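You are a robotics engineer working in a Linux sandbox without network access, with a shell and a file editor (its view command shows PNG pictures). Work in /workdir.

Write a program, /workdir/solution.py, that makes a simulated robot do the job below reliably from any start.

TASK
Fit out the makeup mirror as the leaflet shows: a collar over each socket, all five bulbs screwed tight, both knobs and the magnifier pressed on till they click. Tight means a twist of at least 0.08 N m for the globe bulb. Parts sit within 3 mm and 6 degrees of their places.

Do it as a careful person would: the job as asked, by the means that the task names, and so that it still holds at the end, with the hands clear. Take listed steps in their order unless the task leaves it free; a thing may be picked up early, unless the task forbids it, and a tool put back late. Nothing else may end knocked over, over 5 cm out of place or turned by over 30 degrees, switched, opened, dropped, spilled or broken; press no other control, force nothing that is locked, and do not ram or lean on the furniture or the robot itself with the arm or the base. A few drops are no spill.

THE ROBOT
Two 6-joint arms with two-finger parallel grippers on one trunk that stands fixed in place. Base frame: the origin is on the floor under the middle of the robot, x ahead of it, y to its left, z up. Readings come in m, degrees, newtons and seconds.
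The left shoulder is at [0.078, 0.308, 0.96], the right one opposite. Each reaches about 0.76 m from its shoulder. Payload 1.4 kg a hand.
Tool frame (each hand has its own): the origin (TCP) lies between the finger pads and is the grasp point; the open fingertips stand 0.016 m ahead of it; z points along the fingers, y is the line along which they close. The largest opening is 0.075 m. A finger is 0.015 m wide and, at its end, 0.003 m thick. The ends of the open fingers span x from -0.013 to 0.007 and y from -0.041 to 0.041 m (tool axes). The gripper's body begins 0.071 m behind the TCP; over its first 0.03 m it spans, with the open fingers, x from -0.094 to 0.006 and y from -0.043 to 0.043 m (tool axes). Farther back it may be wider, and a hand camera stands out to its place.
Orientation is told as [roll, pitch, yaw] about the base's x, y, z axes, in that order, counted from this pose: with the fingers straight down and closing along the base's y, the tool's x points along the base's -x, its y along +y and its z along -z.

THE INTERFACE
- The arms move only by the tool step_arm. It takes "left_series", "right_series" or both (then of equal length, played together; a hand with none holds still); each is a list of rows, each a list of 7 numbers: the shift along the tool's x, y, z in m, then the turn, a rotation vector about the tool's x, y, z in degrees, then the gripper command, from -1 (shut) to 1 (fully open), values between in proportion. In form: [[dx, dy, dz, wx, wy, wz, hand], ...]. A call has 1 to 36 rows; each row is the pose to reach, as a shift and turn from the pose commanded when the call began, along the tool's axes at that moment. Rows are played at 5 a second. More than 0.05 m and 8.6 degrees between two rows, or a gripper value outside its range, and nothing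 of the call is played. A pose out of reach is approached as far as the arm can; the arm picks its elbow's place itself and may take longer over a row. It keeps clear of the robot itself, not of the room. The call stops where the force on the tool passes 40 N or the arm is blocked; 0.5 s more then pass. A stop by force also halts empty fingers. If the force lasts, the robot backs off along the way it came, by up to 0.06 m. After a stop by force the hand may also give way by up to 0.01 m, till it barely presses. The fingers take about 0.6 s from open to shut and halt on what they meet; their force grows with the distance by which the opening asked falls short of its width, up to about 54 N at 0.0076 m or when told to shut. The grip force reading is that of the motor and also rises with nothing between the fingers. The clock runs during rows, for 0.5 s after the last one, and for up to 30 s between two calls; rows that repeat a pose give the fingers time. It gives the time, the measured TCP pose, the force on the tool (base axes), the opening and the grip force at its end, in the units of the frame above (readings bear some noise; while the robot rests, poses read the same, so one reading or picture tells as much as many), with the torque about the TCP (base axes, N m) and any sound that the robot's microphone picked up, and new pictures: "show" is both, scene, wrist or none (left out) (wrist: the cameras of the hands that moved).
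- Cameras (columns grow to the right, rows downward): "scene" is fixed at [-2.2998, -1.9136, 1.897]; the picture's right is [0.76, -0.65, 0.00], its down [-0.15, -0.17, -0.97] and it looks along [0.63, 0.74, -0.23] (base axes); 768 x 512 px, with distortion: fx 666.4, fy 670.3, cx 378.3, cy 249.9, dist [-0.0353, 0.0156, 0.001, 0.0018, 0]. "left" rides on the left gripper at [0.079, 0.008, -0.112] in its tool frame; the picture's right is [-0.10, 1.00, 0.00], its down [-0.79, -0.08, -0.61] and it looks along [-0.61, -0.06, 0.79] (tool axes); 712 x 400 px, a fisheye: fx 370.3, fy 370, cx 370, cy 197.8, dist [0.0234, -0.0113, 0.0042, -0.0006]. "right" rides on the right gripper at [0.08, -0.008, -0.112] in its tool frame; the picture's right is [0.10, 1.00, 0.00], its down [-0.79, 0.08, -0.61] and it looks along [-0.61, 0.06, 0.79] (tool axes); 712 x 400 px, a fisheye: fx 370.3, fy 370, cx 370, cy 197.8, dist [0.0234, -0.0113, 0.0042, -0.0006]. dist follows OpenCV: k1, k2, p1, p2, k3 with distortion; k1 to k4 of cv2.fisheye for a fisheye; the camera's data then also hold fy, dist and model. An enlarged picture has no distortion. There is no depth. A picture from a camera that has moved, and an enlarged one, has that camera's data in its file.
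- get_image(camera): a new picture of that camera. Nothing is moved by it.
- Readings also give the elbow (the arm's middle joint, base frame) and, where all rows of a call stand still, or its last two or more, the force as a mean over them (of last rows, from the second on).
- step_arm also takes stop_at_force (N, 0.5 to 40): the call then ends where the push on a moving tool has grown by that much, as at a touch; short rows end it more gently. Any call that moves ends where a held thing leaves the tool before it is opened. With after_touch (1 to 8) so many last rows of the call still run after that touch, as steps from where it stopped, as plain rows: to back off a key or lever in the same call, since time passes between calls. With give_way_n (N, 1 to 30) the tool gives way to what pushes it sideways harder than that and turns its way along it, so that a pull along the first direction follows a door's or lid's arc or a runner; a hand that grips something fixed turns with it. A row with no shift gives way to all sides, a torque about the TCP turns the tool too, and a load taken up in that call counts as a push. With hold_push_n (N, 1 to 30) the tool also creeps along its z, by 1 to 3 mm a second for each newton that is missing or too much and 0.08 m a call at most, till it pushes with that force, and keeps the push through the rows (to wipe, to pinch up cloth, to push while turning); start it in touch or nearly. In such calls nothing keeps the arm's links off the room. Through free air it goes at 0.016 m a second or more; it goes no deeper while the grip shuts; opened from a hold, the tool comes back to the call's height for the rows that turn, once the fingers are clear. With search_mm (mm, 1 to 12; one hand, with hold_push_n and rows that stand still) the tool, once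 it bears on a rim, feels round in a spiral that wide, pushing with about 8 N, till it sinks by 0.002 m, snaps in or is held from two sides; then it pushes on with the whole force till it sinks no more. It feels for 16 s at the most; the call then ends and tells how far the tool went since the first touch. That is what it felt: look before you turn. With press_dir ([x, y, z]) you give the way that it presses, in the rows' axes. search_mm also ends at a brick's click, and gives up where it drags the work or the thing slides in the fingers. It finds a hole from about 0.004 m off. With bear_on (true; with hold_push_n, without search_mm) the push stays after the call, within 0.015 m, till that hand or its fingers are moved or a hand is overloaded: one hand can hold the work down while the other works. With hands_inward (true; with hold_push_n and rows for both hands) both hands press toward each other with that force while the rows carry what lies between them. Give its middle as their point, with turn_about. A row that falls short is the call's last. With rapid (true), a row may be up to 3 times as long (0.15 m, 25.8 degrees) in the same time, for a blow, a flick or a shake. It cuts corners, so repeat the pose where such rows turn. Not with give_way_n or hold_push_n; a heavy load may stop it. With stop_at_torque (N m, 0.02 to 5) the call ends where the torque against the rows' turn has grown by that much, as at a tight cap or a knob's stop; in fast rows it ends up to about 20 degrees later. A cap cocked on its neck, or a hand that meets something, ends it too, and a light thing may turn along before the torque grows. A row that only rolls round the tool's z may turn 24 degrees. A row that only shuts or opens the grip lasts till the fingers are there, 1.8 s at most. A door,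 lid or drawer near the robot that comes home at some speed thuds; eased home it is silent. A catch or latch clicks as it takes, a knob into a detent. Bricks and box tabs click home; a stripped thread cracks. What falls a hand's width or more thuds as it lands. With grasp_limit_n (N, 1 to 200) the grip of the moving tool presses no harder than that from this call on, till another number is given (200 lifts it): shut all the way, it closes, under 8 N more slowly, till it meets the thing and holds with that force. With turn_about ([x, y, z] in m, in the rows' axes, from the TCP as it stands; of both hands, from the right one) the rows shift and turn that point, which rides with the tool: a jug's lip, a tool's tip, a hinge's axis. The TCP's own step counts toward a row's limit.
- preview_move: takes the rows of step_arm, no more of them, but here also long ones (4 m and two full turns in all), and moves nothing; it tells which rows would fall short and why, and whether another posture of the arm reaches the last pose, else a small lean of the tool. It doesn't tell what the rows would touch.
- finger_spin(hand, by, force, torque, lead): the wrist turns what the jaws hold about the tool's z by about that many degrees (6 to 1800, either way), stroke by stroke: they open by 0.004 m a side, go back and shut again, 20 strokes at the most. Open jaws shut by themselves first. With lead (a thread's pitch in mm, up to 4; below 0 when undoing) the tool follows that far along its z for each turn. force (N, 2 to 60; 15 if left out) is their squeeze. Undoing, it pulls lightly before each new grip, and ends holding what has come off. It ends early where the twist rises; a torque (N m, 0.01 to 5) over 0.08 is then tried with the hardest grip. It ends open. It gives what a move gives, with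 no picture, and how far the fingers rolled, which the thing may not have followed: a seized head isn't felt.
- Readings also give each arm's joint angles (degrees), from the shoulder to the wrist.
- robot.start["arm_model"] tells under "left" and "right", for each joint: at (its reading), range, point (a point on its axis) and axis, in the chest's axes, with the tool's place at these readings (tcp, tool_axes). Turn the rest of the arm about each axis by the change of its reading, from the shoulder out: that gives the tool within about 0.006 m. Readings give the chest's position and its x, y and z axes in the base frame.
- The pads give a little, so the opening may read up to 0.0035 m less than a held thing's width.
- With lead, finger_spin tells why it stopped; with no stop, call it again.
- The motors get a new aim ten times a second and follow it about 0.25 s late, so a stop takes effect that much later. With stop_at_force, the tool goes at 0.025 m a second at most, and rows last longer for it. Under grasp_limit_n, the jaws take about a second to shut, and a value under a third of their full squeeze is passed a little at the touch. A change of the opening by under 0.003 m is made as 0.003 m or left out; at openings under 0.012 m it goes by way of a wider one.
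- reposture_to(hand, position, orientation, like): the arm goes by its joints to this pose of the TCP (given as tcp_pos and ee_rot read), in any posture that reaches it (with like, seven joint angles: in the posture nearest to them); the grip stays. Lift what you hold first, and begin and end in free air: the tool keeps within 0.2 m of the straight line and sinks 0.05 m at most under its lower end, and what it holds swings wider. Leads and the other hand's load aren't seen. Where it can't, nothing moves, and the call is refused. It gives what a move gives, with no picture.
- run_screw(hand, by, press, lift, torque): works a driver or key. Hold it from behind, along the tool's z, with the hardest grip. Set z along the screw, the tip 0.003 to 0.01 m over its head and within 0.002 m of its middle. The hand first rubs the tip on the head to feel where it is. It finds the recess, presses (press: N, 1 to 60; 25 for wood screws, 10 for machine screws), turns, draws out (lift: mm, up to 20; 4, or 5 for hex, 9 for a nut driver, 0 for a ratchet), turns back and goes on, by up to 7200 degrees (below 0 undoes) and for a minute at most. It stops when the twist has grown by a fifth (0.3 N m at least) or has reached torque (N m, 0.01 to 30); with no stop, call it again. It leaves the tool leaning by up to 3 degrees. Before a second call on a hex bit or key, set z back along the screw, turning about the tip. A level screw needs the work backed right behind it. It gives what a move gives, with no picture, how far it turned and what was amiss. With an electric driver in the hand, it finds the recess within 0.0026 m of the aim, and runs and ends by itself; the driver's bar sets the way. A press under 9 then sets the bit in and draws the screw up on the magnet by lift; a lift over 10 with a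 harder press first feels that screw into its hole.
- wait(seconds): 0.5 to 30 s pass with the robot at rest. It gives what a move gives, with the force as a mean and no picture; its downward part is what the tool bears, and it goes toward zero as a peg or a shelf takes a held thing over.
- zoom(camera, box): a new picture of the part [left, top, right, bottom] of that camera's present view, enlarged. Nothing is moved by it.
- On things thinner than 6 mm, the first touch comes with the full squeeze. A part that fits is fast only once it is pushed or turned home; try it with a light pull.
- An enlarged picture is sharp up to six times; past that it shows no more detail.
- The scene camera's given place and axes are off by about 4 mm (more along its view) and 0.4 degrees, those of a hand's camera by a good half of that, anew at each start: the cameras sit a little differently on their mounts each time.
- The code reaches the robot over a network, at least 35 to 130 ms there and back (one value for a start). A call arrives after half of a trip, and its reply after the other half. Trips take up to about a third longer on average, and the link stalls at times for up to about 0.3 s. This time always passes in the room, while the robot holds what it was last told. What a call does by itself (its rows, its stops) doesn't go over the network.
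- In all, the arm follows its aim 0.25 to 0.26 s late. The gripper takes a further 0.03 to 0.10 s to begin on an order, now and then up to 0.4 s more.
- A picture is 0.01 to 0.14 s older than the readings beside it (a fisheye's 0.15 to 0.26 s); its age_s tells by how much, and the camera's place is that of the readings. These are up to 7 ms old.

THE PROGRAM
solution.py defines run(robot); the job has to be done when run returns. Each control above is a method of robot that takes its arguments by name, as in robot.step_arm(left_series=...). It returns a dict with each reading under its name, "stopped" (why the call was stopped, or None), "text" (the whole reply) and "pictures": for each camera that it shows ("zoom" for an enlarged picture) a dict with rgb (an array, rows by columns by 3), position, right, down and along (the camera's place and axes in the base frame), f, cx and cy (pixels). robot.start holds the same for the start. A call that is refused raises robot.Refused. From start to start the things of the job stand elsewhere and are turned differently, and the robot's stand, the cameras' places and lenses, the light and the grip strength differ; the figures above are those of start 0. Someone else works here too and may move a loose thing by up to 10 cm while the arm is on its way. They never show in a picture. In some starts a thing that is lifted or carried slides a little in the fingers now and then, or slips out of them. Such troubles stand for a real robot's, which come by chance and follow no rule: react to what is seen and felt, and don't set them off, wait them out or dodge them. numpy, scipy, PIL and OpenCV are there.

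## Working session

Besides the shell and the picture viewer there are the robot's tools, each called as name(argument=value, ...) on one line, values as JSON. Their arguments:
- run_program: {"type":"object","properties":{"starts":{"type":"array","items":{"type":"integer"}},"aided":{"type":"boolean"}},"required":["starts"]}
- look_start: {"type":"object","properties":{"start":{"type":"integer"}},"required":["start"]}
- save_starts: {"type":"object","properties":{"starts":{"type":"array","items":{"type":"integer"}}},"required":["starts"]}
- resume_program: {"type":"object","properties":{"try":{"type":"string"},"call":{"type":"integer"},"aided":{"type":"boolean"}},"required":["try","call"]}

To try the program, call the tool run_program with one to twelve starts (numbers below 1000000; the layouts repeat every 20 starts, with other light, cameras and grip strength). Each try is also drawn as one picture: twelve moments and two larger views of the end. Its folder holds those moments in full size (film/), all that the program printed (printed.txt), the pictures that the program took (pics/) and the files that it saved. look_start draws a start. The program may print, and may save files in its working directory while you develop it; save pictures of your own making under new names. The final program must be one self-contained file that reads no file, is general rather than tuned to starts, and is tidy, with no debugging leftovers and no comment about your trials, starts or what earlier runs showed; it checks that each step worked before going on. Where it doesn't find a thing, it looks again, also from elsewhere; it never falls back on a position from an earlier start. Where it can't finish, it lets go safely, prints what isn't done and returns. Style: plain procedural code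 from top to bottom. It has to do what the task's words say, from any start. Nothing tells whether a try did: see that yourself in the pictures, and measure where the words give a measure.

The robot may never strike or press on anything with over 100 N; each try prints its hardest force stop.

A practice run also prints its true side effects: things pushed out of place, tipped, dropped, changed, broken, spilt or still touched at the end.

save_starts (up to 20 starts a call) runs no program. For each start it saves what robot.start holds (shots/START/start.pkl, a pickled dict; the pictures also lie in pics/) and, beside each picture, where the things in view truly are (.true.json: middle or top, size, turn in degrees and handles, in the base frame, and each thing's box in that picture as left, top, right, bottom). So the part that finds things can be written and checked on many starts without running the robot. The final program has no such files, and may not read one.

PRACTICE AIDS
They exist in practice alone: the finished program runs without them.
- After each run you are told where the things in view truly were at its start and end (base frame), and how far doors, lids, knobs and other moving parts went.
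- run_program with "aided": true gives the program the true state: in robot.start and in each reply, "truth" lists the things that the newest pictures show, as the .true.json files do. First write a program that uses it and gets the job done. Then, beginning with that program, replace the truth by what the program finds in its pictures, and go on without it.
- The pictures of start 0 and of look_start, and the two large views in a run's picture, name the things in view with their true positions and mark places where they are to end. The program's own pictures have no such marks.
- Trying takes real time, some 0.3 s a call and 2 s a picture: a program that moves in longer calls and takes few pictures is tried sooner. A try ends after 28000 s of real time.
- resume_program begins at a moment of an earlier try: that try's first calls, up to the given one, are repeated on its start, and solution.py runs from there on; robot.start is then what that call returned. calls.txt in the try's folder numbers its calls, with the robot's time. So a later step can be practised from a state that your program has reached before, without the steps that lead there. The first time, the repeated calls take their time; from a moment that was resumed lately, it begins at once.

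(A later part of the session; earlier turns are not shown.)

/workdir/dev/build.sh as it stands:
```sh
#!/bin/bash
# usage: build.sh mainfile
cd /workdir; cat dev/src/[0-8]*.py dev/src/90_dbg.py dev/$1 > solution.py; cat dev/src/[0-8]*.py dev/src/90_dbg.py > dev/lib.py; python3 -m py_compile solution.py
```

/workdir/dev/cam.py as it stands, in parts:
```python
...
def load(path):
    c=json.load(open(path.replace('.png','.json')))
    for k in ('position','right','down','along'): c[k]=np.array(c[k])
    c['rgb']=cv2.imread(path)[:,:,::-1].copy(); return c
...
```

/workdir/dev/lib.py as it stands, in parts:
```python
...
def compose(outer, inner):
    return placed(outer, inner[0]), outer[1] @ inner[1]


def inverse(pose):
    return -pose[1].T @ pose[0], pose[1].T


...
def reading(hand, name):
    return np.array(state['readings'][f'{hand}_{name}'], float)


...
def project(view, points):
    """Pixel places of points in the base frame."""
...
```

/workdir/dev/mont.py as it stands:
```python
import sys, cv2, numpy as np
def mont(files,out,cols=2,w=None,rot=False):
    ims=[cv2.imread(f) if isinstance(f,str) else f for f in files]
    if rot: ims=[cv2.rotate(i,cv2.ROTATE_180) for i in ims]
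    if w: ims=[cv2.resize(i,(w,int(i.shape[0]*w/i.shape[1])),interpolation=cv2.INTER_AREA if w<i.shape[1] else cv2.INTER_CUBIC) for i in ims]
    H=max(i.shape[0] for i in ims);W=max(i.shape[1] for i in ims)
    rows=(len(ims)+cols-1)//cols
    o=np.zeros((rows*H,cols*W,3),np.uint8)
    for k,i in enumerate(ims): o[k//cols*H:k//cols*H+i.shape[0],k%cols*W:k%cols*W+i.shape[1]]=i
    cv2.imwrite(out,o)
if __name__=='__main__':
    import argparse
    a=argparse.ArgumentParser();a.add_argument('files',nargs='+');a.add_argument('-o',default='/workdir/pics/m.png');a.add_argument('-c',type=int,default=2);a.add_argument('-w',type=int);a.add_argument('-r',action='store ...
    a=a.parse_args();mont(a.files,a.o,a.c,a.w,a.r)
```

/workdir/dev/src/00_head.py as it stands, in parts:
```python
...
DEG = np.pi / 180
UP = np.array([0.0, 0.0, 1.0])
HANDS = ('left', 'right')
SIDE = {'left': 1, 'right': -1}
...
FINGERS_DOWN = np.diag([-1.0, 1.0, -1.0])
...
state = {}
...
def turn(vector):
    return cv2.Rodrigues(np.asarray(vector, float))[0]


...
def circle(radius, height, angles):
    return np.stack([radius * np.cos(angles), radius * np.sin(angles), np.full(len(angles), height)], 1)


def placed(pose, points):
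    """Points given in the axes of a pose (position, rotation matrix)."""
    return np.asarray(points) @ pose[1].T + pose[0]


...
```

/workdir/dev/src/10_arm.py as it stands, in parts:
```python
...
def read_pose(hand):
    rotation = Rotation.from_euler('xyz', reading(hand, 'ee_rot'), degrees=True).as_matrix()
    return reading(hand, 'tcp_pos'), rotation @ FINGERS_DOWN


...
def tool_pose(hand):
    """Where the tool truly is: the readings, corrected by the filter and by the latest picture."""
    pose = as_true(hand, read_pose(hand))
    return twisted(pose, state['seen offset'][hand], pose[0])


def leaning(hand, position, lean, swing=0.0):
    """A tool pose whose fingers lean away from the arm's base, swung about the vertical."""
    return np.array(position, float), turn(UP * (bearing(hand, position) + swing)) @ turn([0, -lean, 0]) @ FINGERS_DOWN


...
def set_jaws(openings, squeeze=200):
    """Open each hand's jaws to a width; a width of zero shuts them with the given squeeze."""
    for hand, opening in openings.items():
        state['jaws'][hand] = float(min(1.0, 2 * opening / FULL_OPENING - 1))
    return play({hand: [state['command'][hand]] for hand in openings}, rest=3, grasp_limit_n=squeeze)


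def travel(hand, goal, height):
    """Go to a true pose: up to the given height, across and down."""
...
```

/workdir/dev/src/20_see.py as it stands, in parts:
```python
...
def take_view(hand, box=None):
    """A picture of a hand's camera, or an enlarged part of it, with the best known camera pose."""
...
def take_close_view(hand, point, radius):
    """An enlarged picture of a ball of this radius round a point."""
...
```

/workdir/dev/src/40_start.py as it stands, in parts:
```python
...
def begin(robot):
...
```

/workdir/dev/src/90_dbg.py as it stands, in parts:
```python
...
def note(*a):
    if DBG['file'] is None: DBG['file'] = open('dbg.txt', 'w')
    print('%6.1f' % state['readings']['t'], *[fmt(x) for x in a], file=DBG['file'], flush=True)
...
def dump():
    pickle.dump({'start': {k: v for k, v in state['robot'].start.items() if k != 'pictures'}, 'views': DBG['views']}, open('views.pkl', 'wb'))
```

View /workdir/start0/pics/000_scene.png

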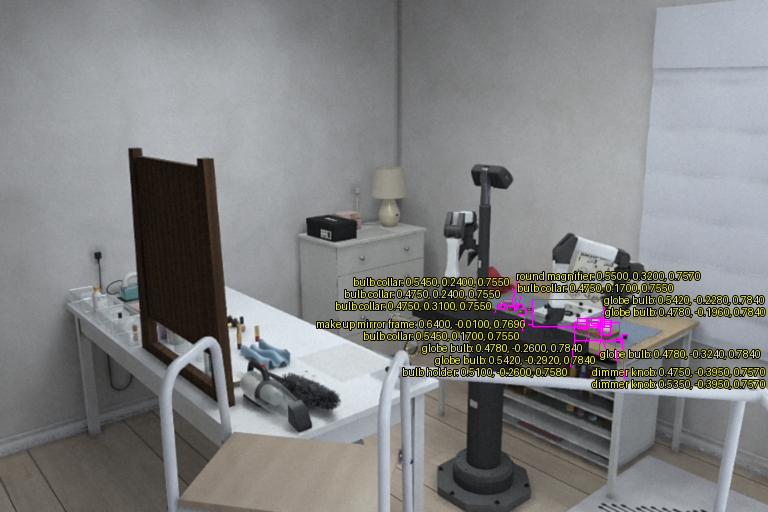

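```bash
cd /workdir; ls runs/011_start1 runs/011_start1/* | head -60; ls pics | head -50; cat runs/011_start1/dbg.txt | cut -c1-220 | head -90; cat shots/0/pics/*left.true.json | head -60
```

```text
runs/011_start1/calls.txt
runs/011_start1/dbg.txt
runs/011_start1/film.png
runs/011_start1/printed.txt
runs/011_start1/solution.py
runs/011_start1/views.pkl

runs/011_start1:
calls.txt
dbg.txt
film
film.png
pics
printed.txt
solution.py
views.pkl

runs/011_start1/film:
00_0s.png
01_6s.png
02_13s.png
03_19s.png
04_26s.png
05_31s.png
06_31s.png
07_38s.png
08_45s.png
09_51s.png
10_56s.png
11_59s.png

runs/011_start1/pics:
000_left.json
000_left.png
000_right.json
000_right.png
000_scene.json
000_scene.png
002_left.json
002_left.png
005_left.json
005_left.png
007_left.json
007_left.png
011_right.json
011_right.png
014_right.json
014_right.png
016_right.json
016_right.png
022_left.json
022_left.png
024_left.json
024_left.png
028_right.json
028_right.png
030_right.json
030_right.png
034_left.json
034_left.png
m1.png
m2.png
   3.3       . l [0.4147 0.1015 0.9279] err [-5.3 1.5 -2.1] rot [-0.4 -19.7 -29.1] F [-2.9 1.8 -1.0] T [0.010 0.040 -0.060] w 74.9 g 0
   3.3 view 1 left 
   3.3 frame fit left 0.002 233 233
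   3.3   twist [1.6 -2.6 -5.1] [2.4 2.9 -3.4] offset [-0.121 0.150 -0.282] frame [0.6490 -0.0178] -2.294
   6.3       . l [0.4692 0.0572 0.8679] err [0.7 1.1 2.2] rot [-1.2 -17.2 -66.0] F [-3.4 1.1 -0.5] T [0.020 0.040 0.040] w 74.9 g 0
   6.3 view 2 left 
   6.3 frame fit left 0.002 236 239
   6.3   twist [3.6 0.3 2.1] [-0.5101 0.0184 -0.2035] offset [-0.4320 0.0373 -0.6395] frame [0.6536 -0.0150] -0.9226
   9.4       . l [0.4425 0.0868 0.8639] err [-2.5 -2.1 -4.8] rot [2.5 -10.9 2.1] F [0.0000 0.2000 -0.4000] T [-0.030 -0.040 0.000] w 74.9 g 0
   9.4 view 3 left 
   9.4 frame fit left 0.002 191 191
   9.4   twist [1.216 1.164 0.272] [-0.1164 0.1481 0.3640] offset [-0.3424 -0.1528 -0.3370] frame [0.6537 -0.0127] -0.5963
  12.7       . l [0.3199 0.3533 0.9450] err [4.8 -3.8 -0.6] rot [0.3 -11.7 9.8] F [1.700 0.900 0.000] T [0.040 -0.010 0.010] w 74.9 g 0
  16.4       . r [0.4176 -0.1014 0.9273] err [-2.4 -1.4 -2.7] rot [0.3 -19.6 29.2] F [-2.5 -2.1 -1.4] T [0.010 -0.010 0.060] w 74.9 g 0
  16.4 view 4 right 
  16.4 frame fit right 0.002 219 219
  16.4   twist [-11.9 -1.1 -1.3] [1.467 1.952 -1.781] offset [-0.0748 0.4121 0.3662] frame [0.6507 -0.0165] -0.9908
  19.4       . r [0.4712 -0.0513 0.8719] err [-0.0 -1.5 2.6] rot [2.2 -20.1 62.8] F [-1.400 -1.800 1.100] T [-0.010 0.010 0.010] w 74.9 g 0
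  19.4 view 5 right 
  19.4 frame fit right 0.002 249 249
  19.4   twist [-0.9 2.2 0.1] [0.204 0.154 0.227] offset [0.1770 -0.5210 -0.0413] frame [0.6507 -0.0151] -0.6486
  22.5       . r [0.4491 -0.0783 0.8621] err [-2.8 0.6 -7.2] rot [0.8 -12.5 -7.8] F [0.200 1.300 -2.000] T [0.020 0.000 0.020] w 74.9 g 0
  22.5 view 6 right 
  22.5 frame fit right 0.002 224 224
  22.5   twist [-0.5 -2.5 1.0] [0.1966 0.0489 -0.4314] offset [0.1610 0.5024 -0.7782] frame [0.6493 -0.0170] -1.01
  25.8       . r [0.3311 -0.3577 0.9451] err [5.1 -1.0 -2.3] rot [1.8 -14.1 -14.7] F [2.2 0.0 0.4] T [-0.040 0.010 -0.050] w 74.9 g 0
  27.4       . l [0.3175 0.3531 0.9448] err [2.4 -4.0 -0.8] rot [0.3 -11.2 9.5] F [-0.200 -1.200 -0.100] T [0.000 -0.020 0.000] w 50.2 g 0
  27.4 left reach True True
  31.2       . l [0.5797 0.0938 0.8229] err [4.8 -0.7 7.5] rot [0.8 -27.0 -24.6] F [0.100 -0.200 1.100] T [0.030 0.010 0.070] w 50.2 g 0
  31.2 view 7 left 
  31.2 frame fit left 0.002 240 240
  31.2   twist [-0.0538 0.1570 -0.6998] [0.151 -0.052 0.049] offset [-0.0549 0.1399 0.4272] frame [0.6491 -0.0168] -0.9037
  31.2 miss [-4.5 0.7 -8.4]
  33.1       . l [0.5731 0.0943 0.7858] err [2.6 -0.8 8.9] rot [0.8 -27.0 -24.7] F [-0.400 0.500 1.300] T [0.030 0.050 0.000] w 50.2 g 0
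  33.1 view 8 left 
  33.1 frame fit left 0.002 199 204
  33.1   twist [-0.2115 -0.4018 -0.5785] [0.119 -0.073 0.038] offset [0.1283 0.3183 0.4196] frame [0.6491 -0.0168] -0.8943
  33.1 miss [1.814 0.012 -1.454]
  34.8       . r [0.3307 -0.3579 0.9451] err [4.7 -1.2 -2.3] rot [2.3 -14.0 -15.0] F [2.000 -0.400 0.600] T [-0.010 0.000 -0.010] w 50.2 g 0
  34.8 right reach True True
  38.4       . r [0.5749 -0.1161 0.8292] err [1.1 -1.5 9.2] rot [2.8 -29.7 16.5] F [0.100 0.200 -0.100] T [-0.010 0.030 -0.080] w 50.2 g 0
  38.4 view 9 right 
  38.4 frame fit right 0.002 214 237
  38.4   twist [0.2 2.3 0.3] [0.106 0.149 0.110] offset [0.2051 -0.6743 -0.1776] frame [0.6503 -0.0158] -0.5925
  38.4 miss [-2.6 3.1 -8.9]
  40.3       . r [0.5740 -0.1133 0.7898] err [2.8 -1.8 8.8] rot [2.8 -29.6 16.7] F [-0.500 -1.100 1.300] T [0.010 0.080 0.010] w 50.2 g 0
  40.3 view 10 right 
  40.3 frame fit right 0.002 160 186
  40.3   twist [-0.4161 0.5871 0.1034] [-0.045 0.029 0.062] offset [0.2914 -0.3968 -0.0828] frame [0.6504 -0.0156] -0.5648
  40.3 miss [-2.1 0.1 0.4]
  42.8       . l [0.5730 0.0946 0.7847] err [2.5 -0.5 7.8] rot [0.9 -27.0 -24.9] F [-0.7 1.1 2.7] T [0.060 0.040 0.010] w 21.8 g 33
  42.8       . r [0.5739 -0.1109 0.7896] err [2.7 0.6 8.6] rot [3.1 -29.7 16.9] F [-1.5 -0.6 3.0] T [0.080 0.060 0.030] w 21.5 g 33
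  45.3       . l [0.5345 0.0947 0.7845] err [34.3 -3.6 16.1] rot [1.2 -27.6 -25.0] F [6.8 -0.3 1.3] T [0.000 -0.080 0.010] w 21.5 g 33
  45.3       . r [0.5355 -0.1100 0.7891] err [34.7 4.2 16.9] rot [3.4 -30.3 16.2] F [6.5 0.5 0.8] T [0.090 -0.020 -0.070] w 21.5 g 32
  45.3 [('left', array([-38.5,   0.1,  -0.2])), ('right', array([-38.4,   0.9,  -0.5]))] [{'name': 'makeup mirror frame', 'centre': [0.604, -0.01, 0.769], 'size': [0.25, 0.29, 0.042], 'yaw': -90.0, 'tilt': 0, 'foot_top_z
  45.3 view 11 left 
  45.3 frame fit left 0.002 202 215
  45.3   twist [-38.4 -0.7 -0.8] [-0.047 0.277 -0.078] offset [-0.0083 -0.0115 0.8341] frame [0.6120 -0.0164] -0.6457
  48.2       . l [0.4908 0.0954 0.7842] err [33.0 -4.2 14.9] rot [1.2 -27.4 -24.9] F [5.7 -0.7 1.1] T [0.100 -0.030 0.040] w 21.5 g 32
  48.2       . r [0.4915 -0.1103 0.7888] err [33.2 5.1 15.6] rot [3.3 -30.1 16.3] F [6.2 1.2 1.1] T [0.020 -0.030 -0.110] w 21.5 g 32
  48.2 [('left', array([-82.2,   0.8,  -0.5])), ('right', array([-82.4,   0.6,  -0.8]))] [{'name': 'makeup mirror frame', 'centre': [0.56, -0.01, 0.769], 'size': [0.25, 0.29, 0.042], 'yaw': -90.0, 'tilt': 0, 'foot_top_z'
  48.2 view 12 left 
  48.2 frame fit left 0.002 196 213
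  48.2   twist [-44.1 0.1 -0.6] [-0.036 0.298 0.072] offset [-0.0005 -0.0432 0.4968] frame [0.5680 -0.0162] -0.5664
  51.0       . l [0.4478 0.0953 0.7842] err [32.1 -5.5 13.8] rot [1.2 -27.3 -25.0] F [3.7 1.2 0.8] T [-0.020 -0.090 -0.020] w 21.8 g 32
  51.0       . r [0.4484 -0.1111 0.7887] err [32.3 5.5 14.5] rot [3.4 -29.7 16.3] F [4.3 0.8 1.5] T [0.030 -0.090 -0.160] w 21.5 g 33
  51.0 [('left', array([-125.2,    0.7,   -0.5])), ('right', array([-125.5,   -0.2,   -0.9]))] [{'name': 'makeup mirror frame', 'centre': [0.517, -0.011, 0.769], 'size': [0.25, 0.29, 0.042], 'yaw': -90.0, 'tilt': 0, 'foo
  51.0 view 13 left 
  51.0 frame fit left 0.002 197 214
  51.0   twist [-43.1 -1.1 -0.6] [-0.0812 0.3035 -0.0230] offset [-0.0165 -0.0454 0.5204] frame [0.5249 -0.0173] -0.5784
  54.1       . l [0.4070 0.0956 0.7843] err [33.1 -6.5 12.9] rot [1.4 -27.3 -25.0] F [5.6 -0.6 1.1] T [-0.020 -0.090 0.030] w 21.8 g 32
  54.1       . r [0.4070 -0.1115 0.7884] err [32.8 6.4 13.2] rot [3.3 -29.6 16.4] F [5.1 1.1 0.4] T [0.020 0.070 -0.080] w 21.5 g 32
  54.1 [('left', array([-166. ,    1. ,   -0.4])), ('right', array([-166.9,   -0.6,   -1.2]))] [{'name': 'makeup mirror frame', 'centre': [0.476, -0.011, 0.769], 'size': [0.25, 0.29, 0.042], 'yaw': -90.0, 'tilt': 0, 'foo
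  54.1 view 14 left 
  54.1 frame fit left 0.002 196 213
  54.1   twist [-41.2 -0.1 -0.4] [-0.084 0.246 -0.021] offset [-0.005 -0.039 0.281] frame [0.4836 -0.0174] -0.5896
  56.2       . l [0.4087 0.0962 0.7845] err [1.700 0.600 0.200] rot [1.6 -27.5 -24.8] F [1.100 -0.600 -0.300] T [0.110 -0.050 -0.020] w 21.5 g 32
  56.2       . r [0.4081 -0.1114 0.7887] err [1.100 0.100 0.300] rot [3.2 -30.2 16.1] F [-0.1000 0.5000 -0.3000] T [0.080 -0.040 -0.030] w 21.5 g 32
  57.8       . l [0.4084 0.0957 0.7846] err [1.400 0.100 0.300] rot [1.6 -27.5 -25.0] F [0.9000 0.0000 -0.6000] T [0.000 0.020 0.020] w 49.5 g 0
  57.8       . r [0.4071 -0.1076 0.7894] err [0.1 3.9 1.0] rot [4.5 -30.1 16.2] F [-0.9000 -0.6000 0.8000] T [0.060 0.010 0.030] w 50.5 g 0
  59.1       . l [0.4063 0.0980 0.8375] err [-0.7 2.4 -6.8] rot [1.8 -26.8 -25.0] F [-1.100 0.000 -1.200] T [0.010 -0.070 0.010] w 49.5 g 0
  59.1       . r [0.4032 -0.1112 0.8414] err [-3.8 0.3 -7.0] rot [3.9 -28.8 16.3] F [-0.600 -0.100 -1.100] T [0.030 0.000 0.010] w 50.5 g 0
  59.1 view 15 left 
  59.1 frame fit left 0.002 228 243
  59.1   twist [2.2 0.6 0.5] [-0.109 -0.040 0.279] offset [-1.101 -0.297 -0.323] frame [0.4851 -0.0167] -0.4217
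  59.1 view 16 right 
  59.1 frame fit right 0.002 217 219
  59.1   twist [2.0 0.9 -0.0] [-0.026 0.101 -0.238] offset [-0.8088 -0.3490 -0.0354] frame [0.4857 -0.0167] -0.4597
{"time_s": 0.0, "things": [{"name": "makeup mirror frame", "centre": [0.64, -0.01, 0.769], "size": [0.25, 0.29, 0.042], "yaw": -90.0, "tilt": 0, "foot_top_z": [0.748, 0.79], "box": [50, 203, 199, 326]}, {"name": "bulb collar", "centre": [0.475, 0.17, 0.755], "size": [0.038, 0.038, 0.015], "yaw": -90.0, "tilt": 0, "foot_top_z": [0.748, 0.763], "box": [174, 176, 203, 206]}, {"name": "bulb collar", "centre": [0.475, 0.24, 0.755], "size": [0.038, 0.038, 0.015], "yaw": -90.0, "tilt": 0, "foot_top_z": [0.748, 0.763], "box": [219, 172, 250, 203]}, {"name": "bulb collar", "centre": [0.545, 0.24, 0.755], "size": [0.038, 0.038, 0.015], "yaw": -90.0, "tilt": 0, "foot_top_z": [0.748, 0.763]}, {"name": "bulb collar", "centre": [0.475, 0.31, 0.755], "size": [0.038, 0.038, 0.015], "yaw": -90.0, "tilt": 0, "foot_top_z": [0.748, 0.763], "box": [282, 168, 301, 199]}, {"name": "bulb collar", "centre": [0.545, 0.17, 0.755], "size": [0.038, 0.038, 0.015], "yaw": -90.0, "tilt": 0, "foot_top_z": [0.748, 0.763], "box": [192, 216, 220, 241]}, {"name": "globe bulb", "centre": [0.478, -0.196, 0.784], "size": [0.042, 0.042, 0.06], "yaw": -90.0, "tilt": 0, "foot_top_z": [0.754, 0.814], "box": [8, 206, 31, 233]}, {"name": "globe bulb", "centre": [0.478, -0.26, 0.784], "size": [0.042, 0.042, 0.06], "yaw": -90.0, "tilt": 0, "foot_top_z": [0.754, 0.814], "box": [-8, 207, 12, 234]}, {"name": "globe bulb", "centre": [0.478, -0.324, 0.784], "size": [0.042, 0.042, 0.06], "yaw": -90.0, "tilt": 0, "foot_top_z": [0.754, 0.814], "box": [-23, 209, -4, 233]}, {"name": "globe bulb", "centre": [0.542, -0.228, 0.784], "size": [0.042, 0.042, 0.06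], "yaw": -90.0, "tilt": 0, "foot_top_z": [0.754, 0.814], "box": [18, 231, 41, 259]}, {"name": "globe bulb", "centre": [0.542, -0.292, 0.784], "size": [0.042, 0.042, 0.06], "yaw": -90.0, "tilt": 0, "foot_top_z": [0.754, 0.814], "box": [2, 232, 23, 258]}, {"name": "dimmer knob", "centre": [0.475, -0.395, 0.757], "size": [0.024, 0.024, 0.018], "yaw": -90.0, "tilt": 0, "foot_top_z": [0.748, 0.766], "box": [-25, 203, -13, 216]}, {"name": "dimmer knob", "centre": [0.535, -0.395, 0.757], "size": [0.024, 0.024, 0.018], "yaw": -90.0, "tilt": 0, "foot_top_z": [0.748, 0.766], "box": [-10, 229, 1, 238]}, {"name": "round magnifier", "centre": [0.55, 0.32, 0.757], "size": [0.05, 0.05, 0.017], "yaw": -90.0, "tilt": 0, "foot_top_z": [0.748, 0.765], "box": [287, 211, 324, 244]}, {"name": "bulb holder", "centre": [0.51, -0.26, 0.758], "size": [0.18, 0.116, 0.02], "yaw": -90.0, "tilt": 0, "foot_top_z": [0.748, 0.768], "box": [-18, 191, 64, 249]}]}
```

```bash
cd /workdir; python3 - <<'E'
import pickle,cv2,sys
sys.path.insert(0,'dev')
from mont import mont
L=pickle.load(open('runs/008_start3/log.pkl','rb'))
for i,l in enumerate(L): print(i,l['hand'],'model' in l['pic'], l['r'][l['hand']+'_tcp_pos'], l['r'][l['hand']+'_ee_rot'], l.get('tag'), list(l.keys()) if i==0 else '')
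E
```

```text
0 left True [0.3467, 0.1515, 0.9498] [-0.1, -19.6, -27.6]  ['hand', 'tag', 'pic', 'cmd', 'r']
1 left True [0.4441, 0.0998, 0.9014] [-0.1, -19.6, -27.3]  
2 left True [0.5009, 0.0505, 0.8637] [-0.1, -20.6, -29.2]  
3 left True [0.5481, 0.0905, 0.854] [-0.2, -25.0, -23.0]  
4 left False [0.5481, 0.0905, 0.854] [-0.2, -25.0, -23.0]  
5 left True [0.5979, 0.078, 0.8449] [-0.2, -30.3, -22.4]  
6 left False [0.5979, 0.078, 0.8449] [-0.2, -30.3, -22.4]  
7 left True [0.4511, -0.0006, 0.8448] [-0.3, -19.8, -17.7]  
8 left False [0.4511, -0.0006, 0.8448] [-0.3, -19.8, -17.7]  
9 left True [0.4783, 0.0487, 0.8623] [0.3, -20.0, -71.0]  
10 left True [0.4503, 0.0505, 0.8636] [-0.5, -10.2, 7.4]  
11 left True [0.4504, 0.1983, 0.876] [0.0, -9.5, -44.2]  
12 left True [0.3987, 0.1001, 0.8723] [-0.4, -5.5, -30.8]  
13 left True [0.3999, 0.0499, 0.9478] [-0.3, -29.3, -36.2]  
14 left True [0.5221, 0.2995, 0.8264] [0.1, -25.7, -0.3]  
15 left False [0.5221, 0.2995, 0.8264] [0.1, -25.7, -0.3]  
16 left True [0.4619, 0.1998, 0.8054] [-0.1, -25.5, -14.2]  
17 left False [0.4619, 0.1998, 0.8054] [-0.1, -25.5, -14.2]  
18 right True [0.3461, -0.1512, 0.9499] [0.4, -19.8, 27.5]  
19 right True [0.4456, -0.0994, 0.9012] [0.4, -19.7, 27.2]  
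20 right True [0.4992, -0.0509, 0.8642] [0.2, -20.4, 29.4]  
21 right True [0.5482, -0.0909, 0.8544] [0.0, -24.7, 23.1]  
22 right False [0.5482, -0.0909, 0.8544] [0.0, -24.7, 23.1]  
23 right True [0.5977, -0.0783, 0.8457] [0.0, -30.0, 22.3]  
24 right False [0.5977, -0.0783, 0.8457] [0.0, -30.0, 22.3]  
25 right True [0.4501, 0.0015, 0.8425] [0.2, -19.8, 17.7]  
26 right False [0.4501, 0.0015, 0.8425] [0.2, -19.8, 17.7]  
27 right True [0.4785, -0.0496, 0.8578] [-0.3, -19.7, 70.5]  
28 right True [0.4509, -0.0503, 0.8635] [0.4, -10.2, -7.3]  
29 right True [0.4521, -0.2, 0.8759] [-0.2, -9.5, 44.1]  
30 right True [0.3992, -0.0991, 0.8725] [0.2, -5.3, 30.6]  
31 right True [0.3995, -0.0492, 0.9475] [0.1, -29.5, 36.2]  
32 right True [0.4615, -0.261, 0.8662] [-0.3, -25.4, 5.4]  
33 right False [0.4615, -0.261, 0.8662] [-0.3, -25.4, 5.4]  
34 right True [0.4607, -0.3897, 0.8543] [-0.2, -25.6, -12.7]  
35 right False [0.4607, -0.3897, 0.8543] [-0.2, -25.6, -12.7]  
36 right True [0.4617, -0.3996, 0.805] [-0.2, -25.5, -13.9]  
37 right False [0.4617, -0.3996, 0.805] [-0.2, -25.5, -13.9]  
```

```bash
cd /workdir; python3 - <<'E'
import pickle,cv2,sys,numpy as np
sys.path.insert(0,'dev')
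from mont import mont
L=pickle.load(open('runs/008_start3/log.pkl','rb'))
def im(i):
    r=L[i]['pic']['rgb']
    if r.ndim<3: r=cv2.imdecode(r,1)
    return np.ascontiguousarray(r[...,::-1])
mont([im(i) for i in (2,14,32,34)],'pics/a.png',2,rot=True)
mont([im(i) for i in (8,15,17,33,35,37)],'pics/b.png',3,w=520,rot=True)
E
```

```text
(no output)
```

View /workdir/pics/a.png

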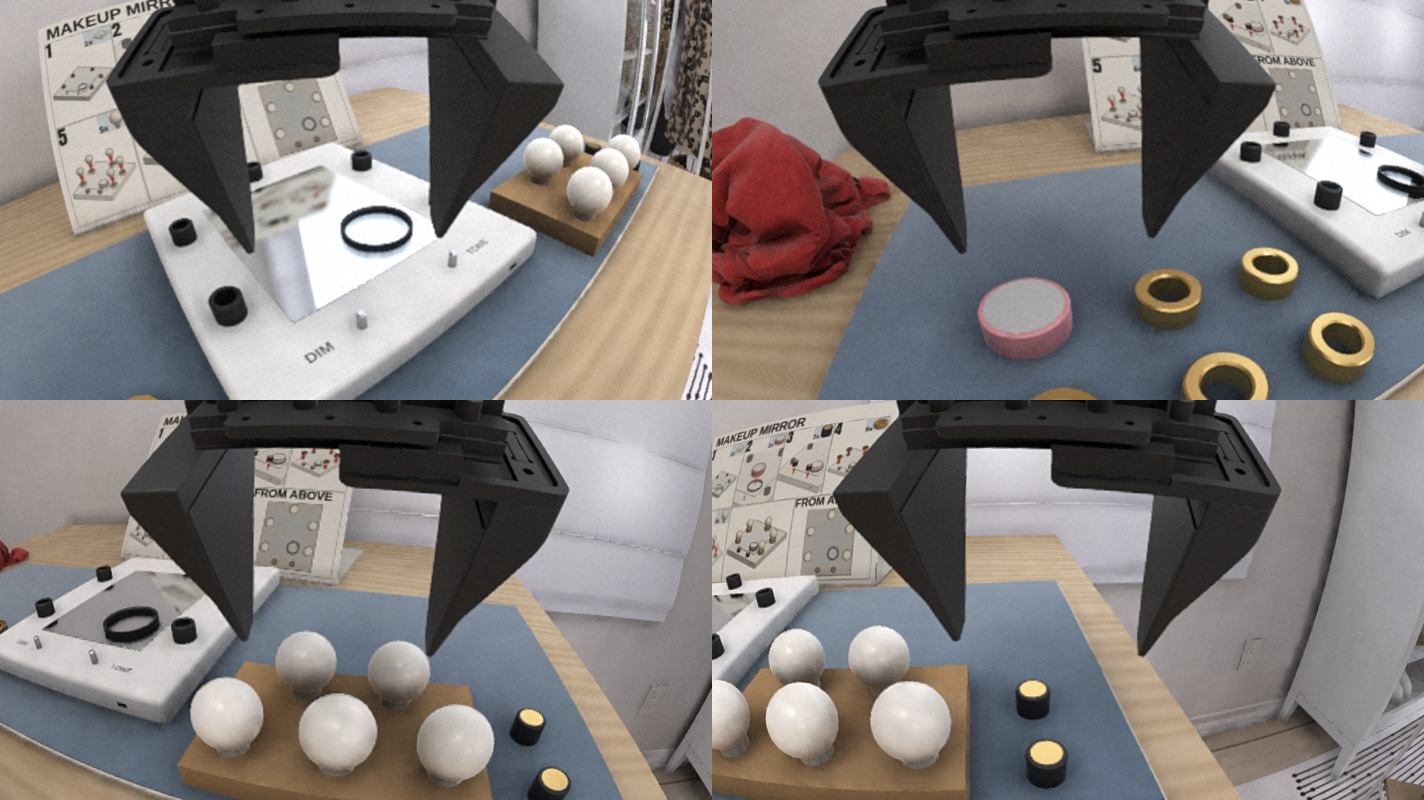

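View /workdir/pics/b.png

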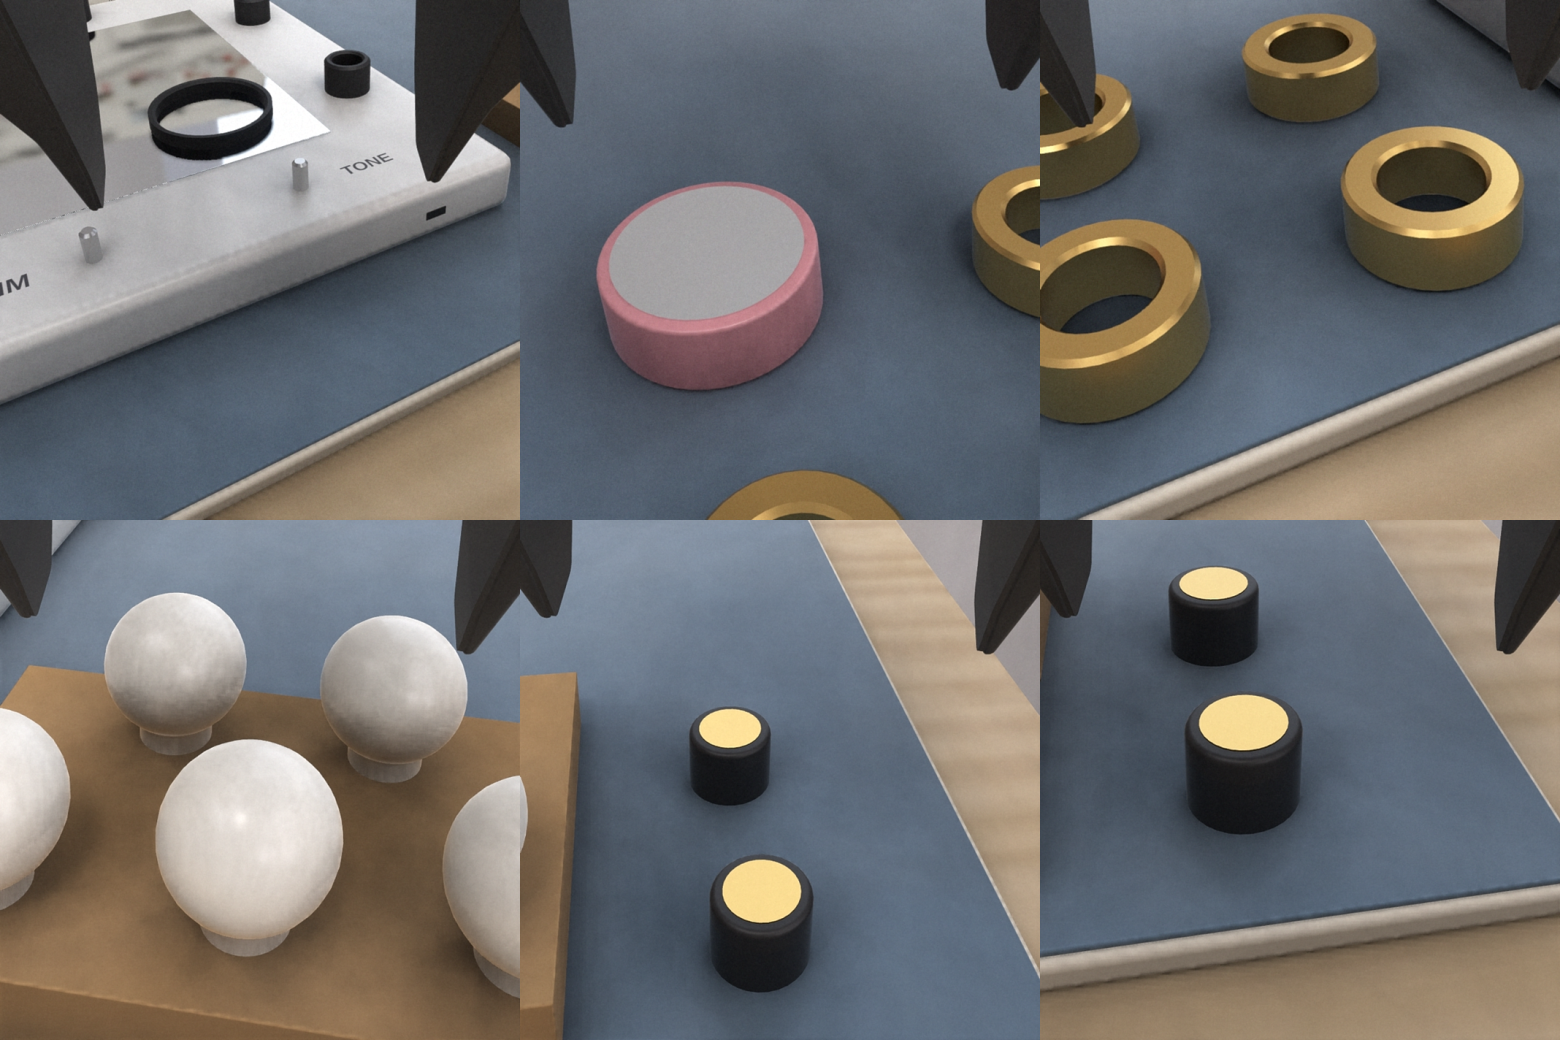

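```bash
cd /workdir; cat > dev/m_fing.py <<'E'
def run(robot):
    begin(robot)
    try:
        for hand in HANDS:
            travel(hand, leaning(hand, [0.42, 0.25 * SIDE[hand], 0.93], 25 * DEG), 0.9)
            for w in (0.075, 0.05, 0.025, 0.0):
                set_jaws({hand: w}, 15)
                state['wide view'][hand] = take_view(hand)
                take_close_view(hand, placed(tool_pose(hand), [0, 0, 0]), 0.05)
            set_jaws({hand: 0.075})
        # one hand looks at the other's fingers from the side
        set_jaws({'right': 0.03})
        travel('right', (np.array([0.42, -0.02, 0.93]), turn(UP * 0) @ turn([0, -15 * DEG, 0]) @ FINGERS_DOWN), 0.9)
        travel('left', (np.array([0.42, 0.10, 0.98]), turn(UP * -80 * DEG) @ turn([0, -25 * DEG, 0]) @ FINGERS_DOWN), 0.9)
        state['wide view']['left'] = take_view('left')
        take_close_view('left', read_pose('right')[0], 0.04)
    except Exception:
        note(traceback.format_exc())
    dump()
E
dev/build.sh m_fing.py
```

```text
(no output)
```

run_program(starts=[1], aided=true)

```text
start 1: the program ran to its end; ended at 37 s after 33 calls; force stops 0; side effects: none; picture: runs/012_start1/film.png
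truly, at the start (base frame, m): makeup mirror frame middle [0.64, -0.01, 0.769], turned -90.0 degrees; bulb collar middle [0.475, 0.17, 0.755], turned -90.0 degrees; bulb collar middle [0.475, 0.24, 0.755], turned -90.0 degrees; bulb collar middle [0.545, 0.24, 0.755], turned -90.0 degrees; bulb collar middle [0.475, 0.31, 0.755], turned -90.0 degrees; bulb collar middle [0.545, 0.17, 0.755], turned -90.0 degrees; globe bulb middle [0.478, -0.196, 0.784], turned -90.0 degrees; globe bulb middle [0.478, -0.26, 0.784], turned -90.0 degrees; globe bulb middle [0.478, -0.324, 0.784], turned -90.0 degrees; globe bulb middle [0.542, -0.228, 0.784], turned -90.0 degrees; globe bulb middle [0.542, -0.292, 0.784], turned -90.0 degrees; dimmer knob middle [0.475, -0.395, 0.757], turned -90.0 degrees; dimmer knob middle [0.535, -0.395, 0.757], turned -90.0 degrees; round magnifier middle [0.55, 0.32, 0.757], turned -90.0 degrees; bulb holder middle [0.51, -0.26, 0.758], turned -90.0 degrees
truly, at the end (base frame, m): makeup mirror frame middle [0.64, -0.01, 0.769], turned -90.0 degrees; bulb collar middle [0.475, 0.17, 0.755], turned -90.0 degrees; bulb collar middle [0.475, 0.24, 0.755], turned -90.0 degrees; bulb collar middle [0.545, 0.24, 0.755], turned -90.0 degrees; bulb collar middle [0.475, 0.31, 0.755], turned -90.0 degrees; bulb collar middle [0.545, 0.17, 0.755], turned -90.0 degrees; globe bulb middle [0.478, -0.196, 0.784], turned -90.0 degrees; globe bulb middle [0.478, -0.26, 0.784], turned -90.0 degrees; globe bulb middle [0.478, -0.324, 0.784], turned -90.0 degrees; globe bulb middle [0.542, -0.228, 0.784], turned -90.0 degrees; globe bulb middle [0.542, -0.292, 0.784], turned -90.0 degrees; dimmer knob middle [0.475, -0.395, 0.757], turned -90.0 degrees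; dimmer knob middle [0.535, -0.395, 0.757], turned -90.0 degrees; round magnifier middle [0.55, 0.32, 0.757], turned -90.0 degrees; blue felt board middle [0.615, -0.01, 0.744], turned -90.0 degrees; bulb holder middle [0.51, -0.26, 0.758], turned -90.0 degrees
```

```bash
cd /workdir; cat > dev/vw.py <<'E'
import pickle,sys,cv2,numpy as np,glob,os
sys.path.insert(0,'/workdir/dev')
from mont import mont
def rundir(r):
    if r in (None,'last'): return sorted(glob.glob('/workdir/runs/*'))[-1]
    return sorted(glob.glob(f'/workdir/runs/{r}*'))[0]
def load(r=None):
    d=pickle.load(open(rundir(r)+'/views.pkl','rb'))
    for v in d['views']:
        v['picture']['rgb']=cv2.imdecode(v['picture']['rgb'],1)
    return d
def draw(v,marks=True,gamma=1.0,up=1):
    im=np.ascontiguousarray(v['picture']['rgb'][...,::-1]).copy()
    if gamma!=1: im=(255*(im/255.)**gamma).astype(np.uint8)
    if up>1: im=cv2.resize(im,None,fx=up,fy=up,interpolation=cv2.INTER_CUBIC)
    if marks:
        for px,m,miss in v['marks']:
            for p,ok in zip(px,m):
                if np.abs(p).max()<5000: cv2.circle(im,(int(round((p[0]+.5)*up-.5)),int(round((p[1]+.5)*up-.5))),1,(0,255,0) if ok else (0,0,255),-1)
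    im=cv2.rotate(im,cv2.ROTATE_180)
    cv2.putText(im,str(v['n'])+v['hand'][0],(5,22),0,0.7,(0,255,255),2)
    return im
if __name__=='__main__':
    import argparse
    a=argparse.ArgumentParser();a.add_argument('ns',nargs='+');a.add_argument('-r',default=None);a.add_argument('-c',type=int,default=2);a.add_argument('-w',type=int);a.add_argument('-n',action='store_true');a.add_argument('-g',type=float,default=1);a.add_argument('-u',type=int,default=1);a.add_argument('-o',default='/workdir/pics/m.png')
    a=a.parse_args(); d=pickle.load(open(rundir(a.r)+'/views.pkl','rb')); V={v['n']:v for v in d['views']}
    ns=[]
    for s in a.ns:
        ns+=list(range(int(s.split('-')[0]),int(s.split('-')[-1])+1))
    ims=[]
    for n in ns:
        if n in V:
            v=V[n]; v=dict(v,picture=dict(v['picture'],rgb=cv2.imdecode(v['picture']['rgb'],1))); ims.append(draw(v,not a.n,a.g,a.u))
    mont(ims,a.o,a.c,a.w)
E
python3 dev/vw.py 2 4 6 8 17 18 -c 3 -w 520 -g 0.6; cat runs/012_start1/dbg.txt | tail -8 | cut -c1-200
```

```text
  27.9 view 15 right 
  27.9 view 16 right zoom
  29.9       . r [0.4172 -0.2513 0.9309] err [-2.8 -1.3 0.9] rot [0.1 -25.0 7.9] F [-1.100 -0.800 -0.600] T [-0.020 0.000 0.000] w 74.2 g 0
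  31.4       . r [0.4173 -0.2511 0.9309] err [-2.7 -1.1 0.9] rot [0.1 -25.0 7.9] F [-0.9000 -0.2000 -0.6000] T [-0.040 0.020 0.020] w 29.7 g 0
  33.8       . r [0.4192 -0.0197 0.9339] err [-0.8 0.3 3.9] rot [0.4 -15.1 0.1] F [-2.000 -1.600 -0.800] T [0.010 -0.020 0.040] w 29.7 g 0
  36.7       . l [0.4202 0.1023 0.9811] err [0.2 2.3 1.1] rot [0.0 -24.8 -79.7] F [-3.6 1.6 -1.0] T [0.010 -0.060 -0.030] w 74.6 g 0
  36.7 view 17 left 
  36.7 view 18 left zoom
```

View /workdir/pics/m.png

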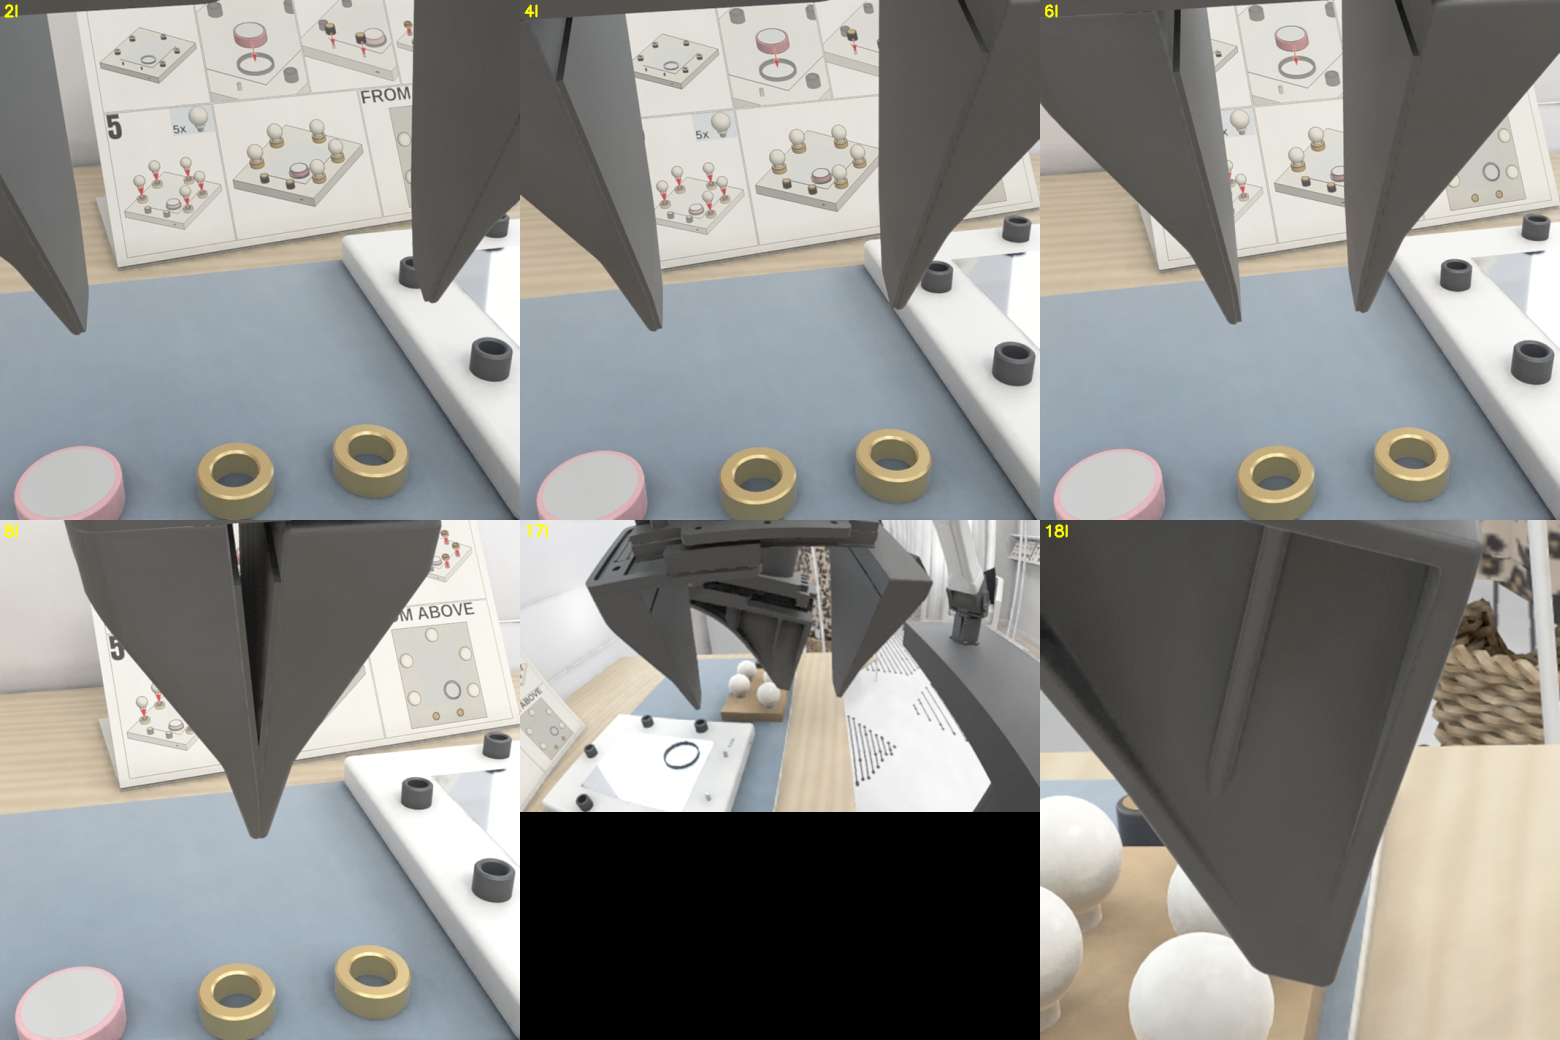

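```bash
cd /workdir; cat > dev/f1.py <<'E'
import os,sys,pickle
sys.path.insert(0,'/workdir/dev'); os.chdir('/tmp')
from lib import *
from vw import load
from scipy.optimize import least_squares
d=load('012')
class R: start=d['start']
def mkview(v):
    st=pickle.loads(v['state']); state.clear(); state.update(st); state['robot']=R
    p=v['picture']; axes=Rotation.from_matrix(np.array([p['right'],p['down'],p['along']]).T).as_matrix()
    mount=compose(inverse(read_pose(v['hand'])),(np.array(p['position']),axes))
    return {'hand':v['hand'],'picture':p,'image':cv2.GaussianBlur(p['rgb'].astype(np.float32),(0,0),1.0),'camera':mount,'w':float(reading(v['hand'],'width')),'scale':p['f']/370}
V=[mkview(v) for v in d['views'] if v['n'] in (2,4,6,10,12,14)]
# contour of dark fingers near tips
ims=[]
for v in V:
    g=v['image'].mean(2)
    for s in (1,-1):
        c=project(v,np.array([0.004,s*v['w']/2,0.016]))
        x,y=c.astype(int)
        im=cv2.getRectSubPix(v['picture']['rgb'],(160,200),(float(x),float(y+60)))[...,::-1]
        im=cv2.resize((255*(im/255.)**.5).astype(np.uint8),None,fx=1.6,fy=1.6,interpolation=cv2.INTER_CUBIC)
        cv2.circle(im,(128,64),2,(0,0,255),-1)
        ims.append(im)
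from mont import mont
mont(ims,'/workdir/pics/m.png',6,rot=True)
E
python3 dev/f1.py; python3 dev/mont.py -r -c 4 -w 390 -o pics/a.png shots/{0,1,2,3,4,5,6,7}/pics/*_{left,right}.png
```

```text
(no output)
```

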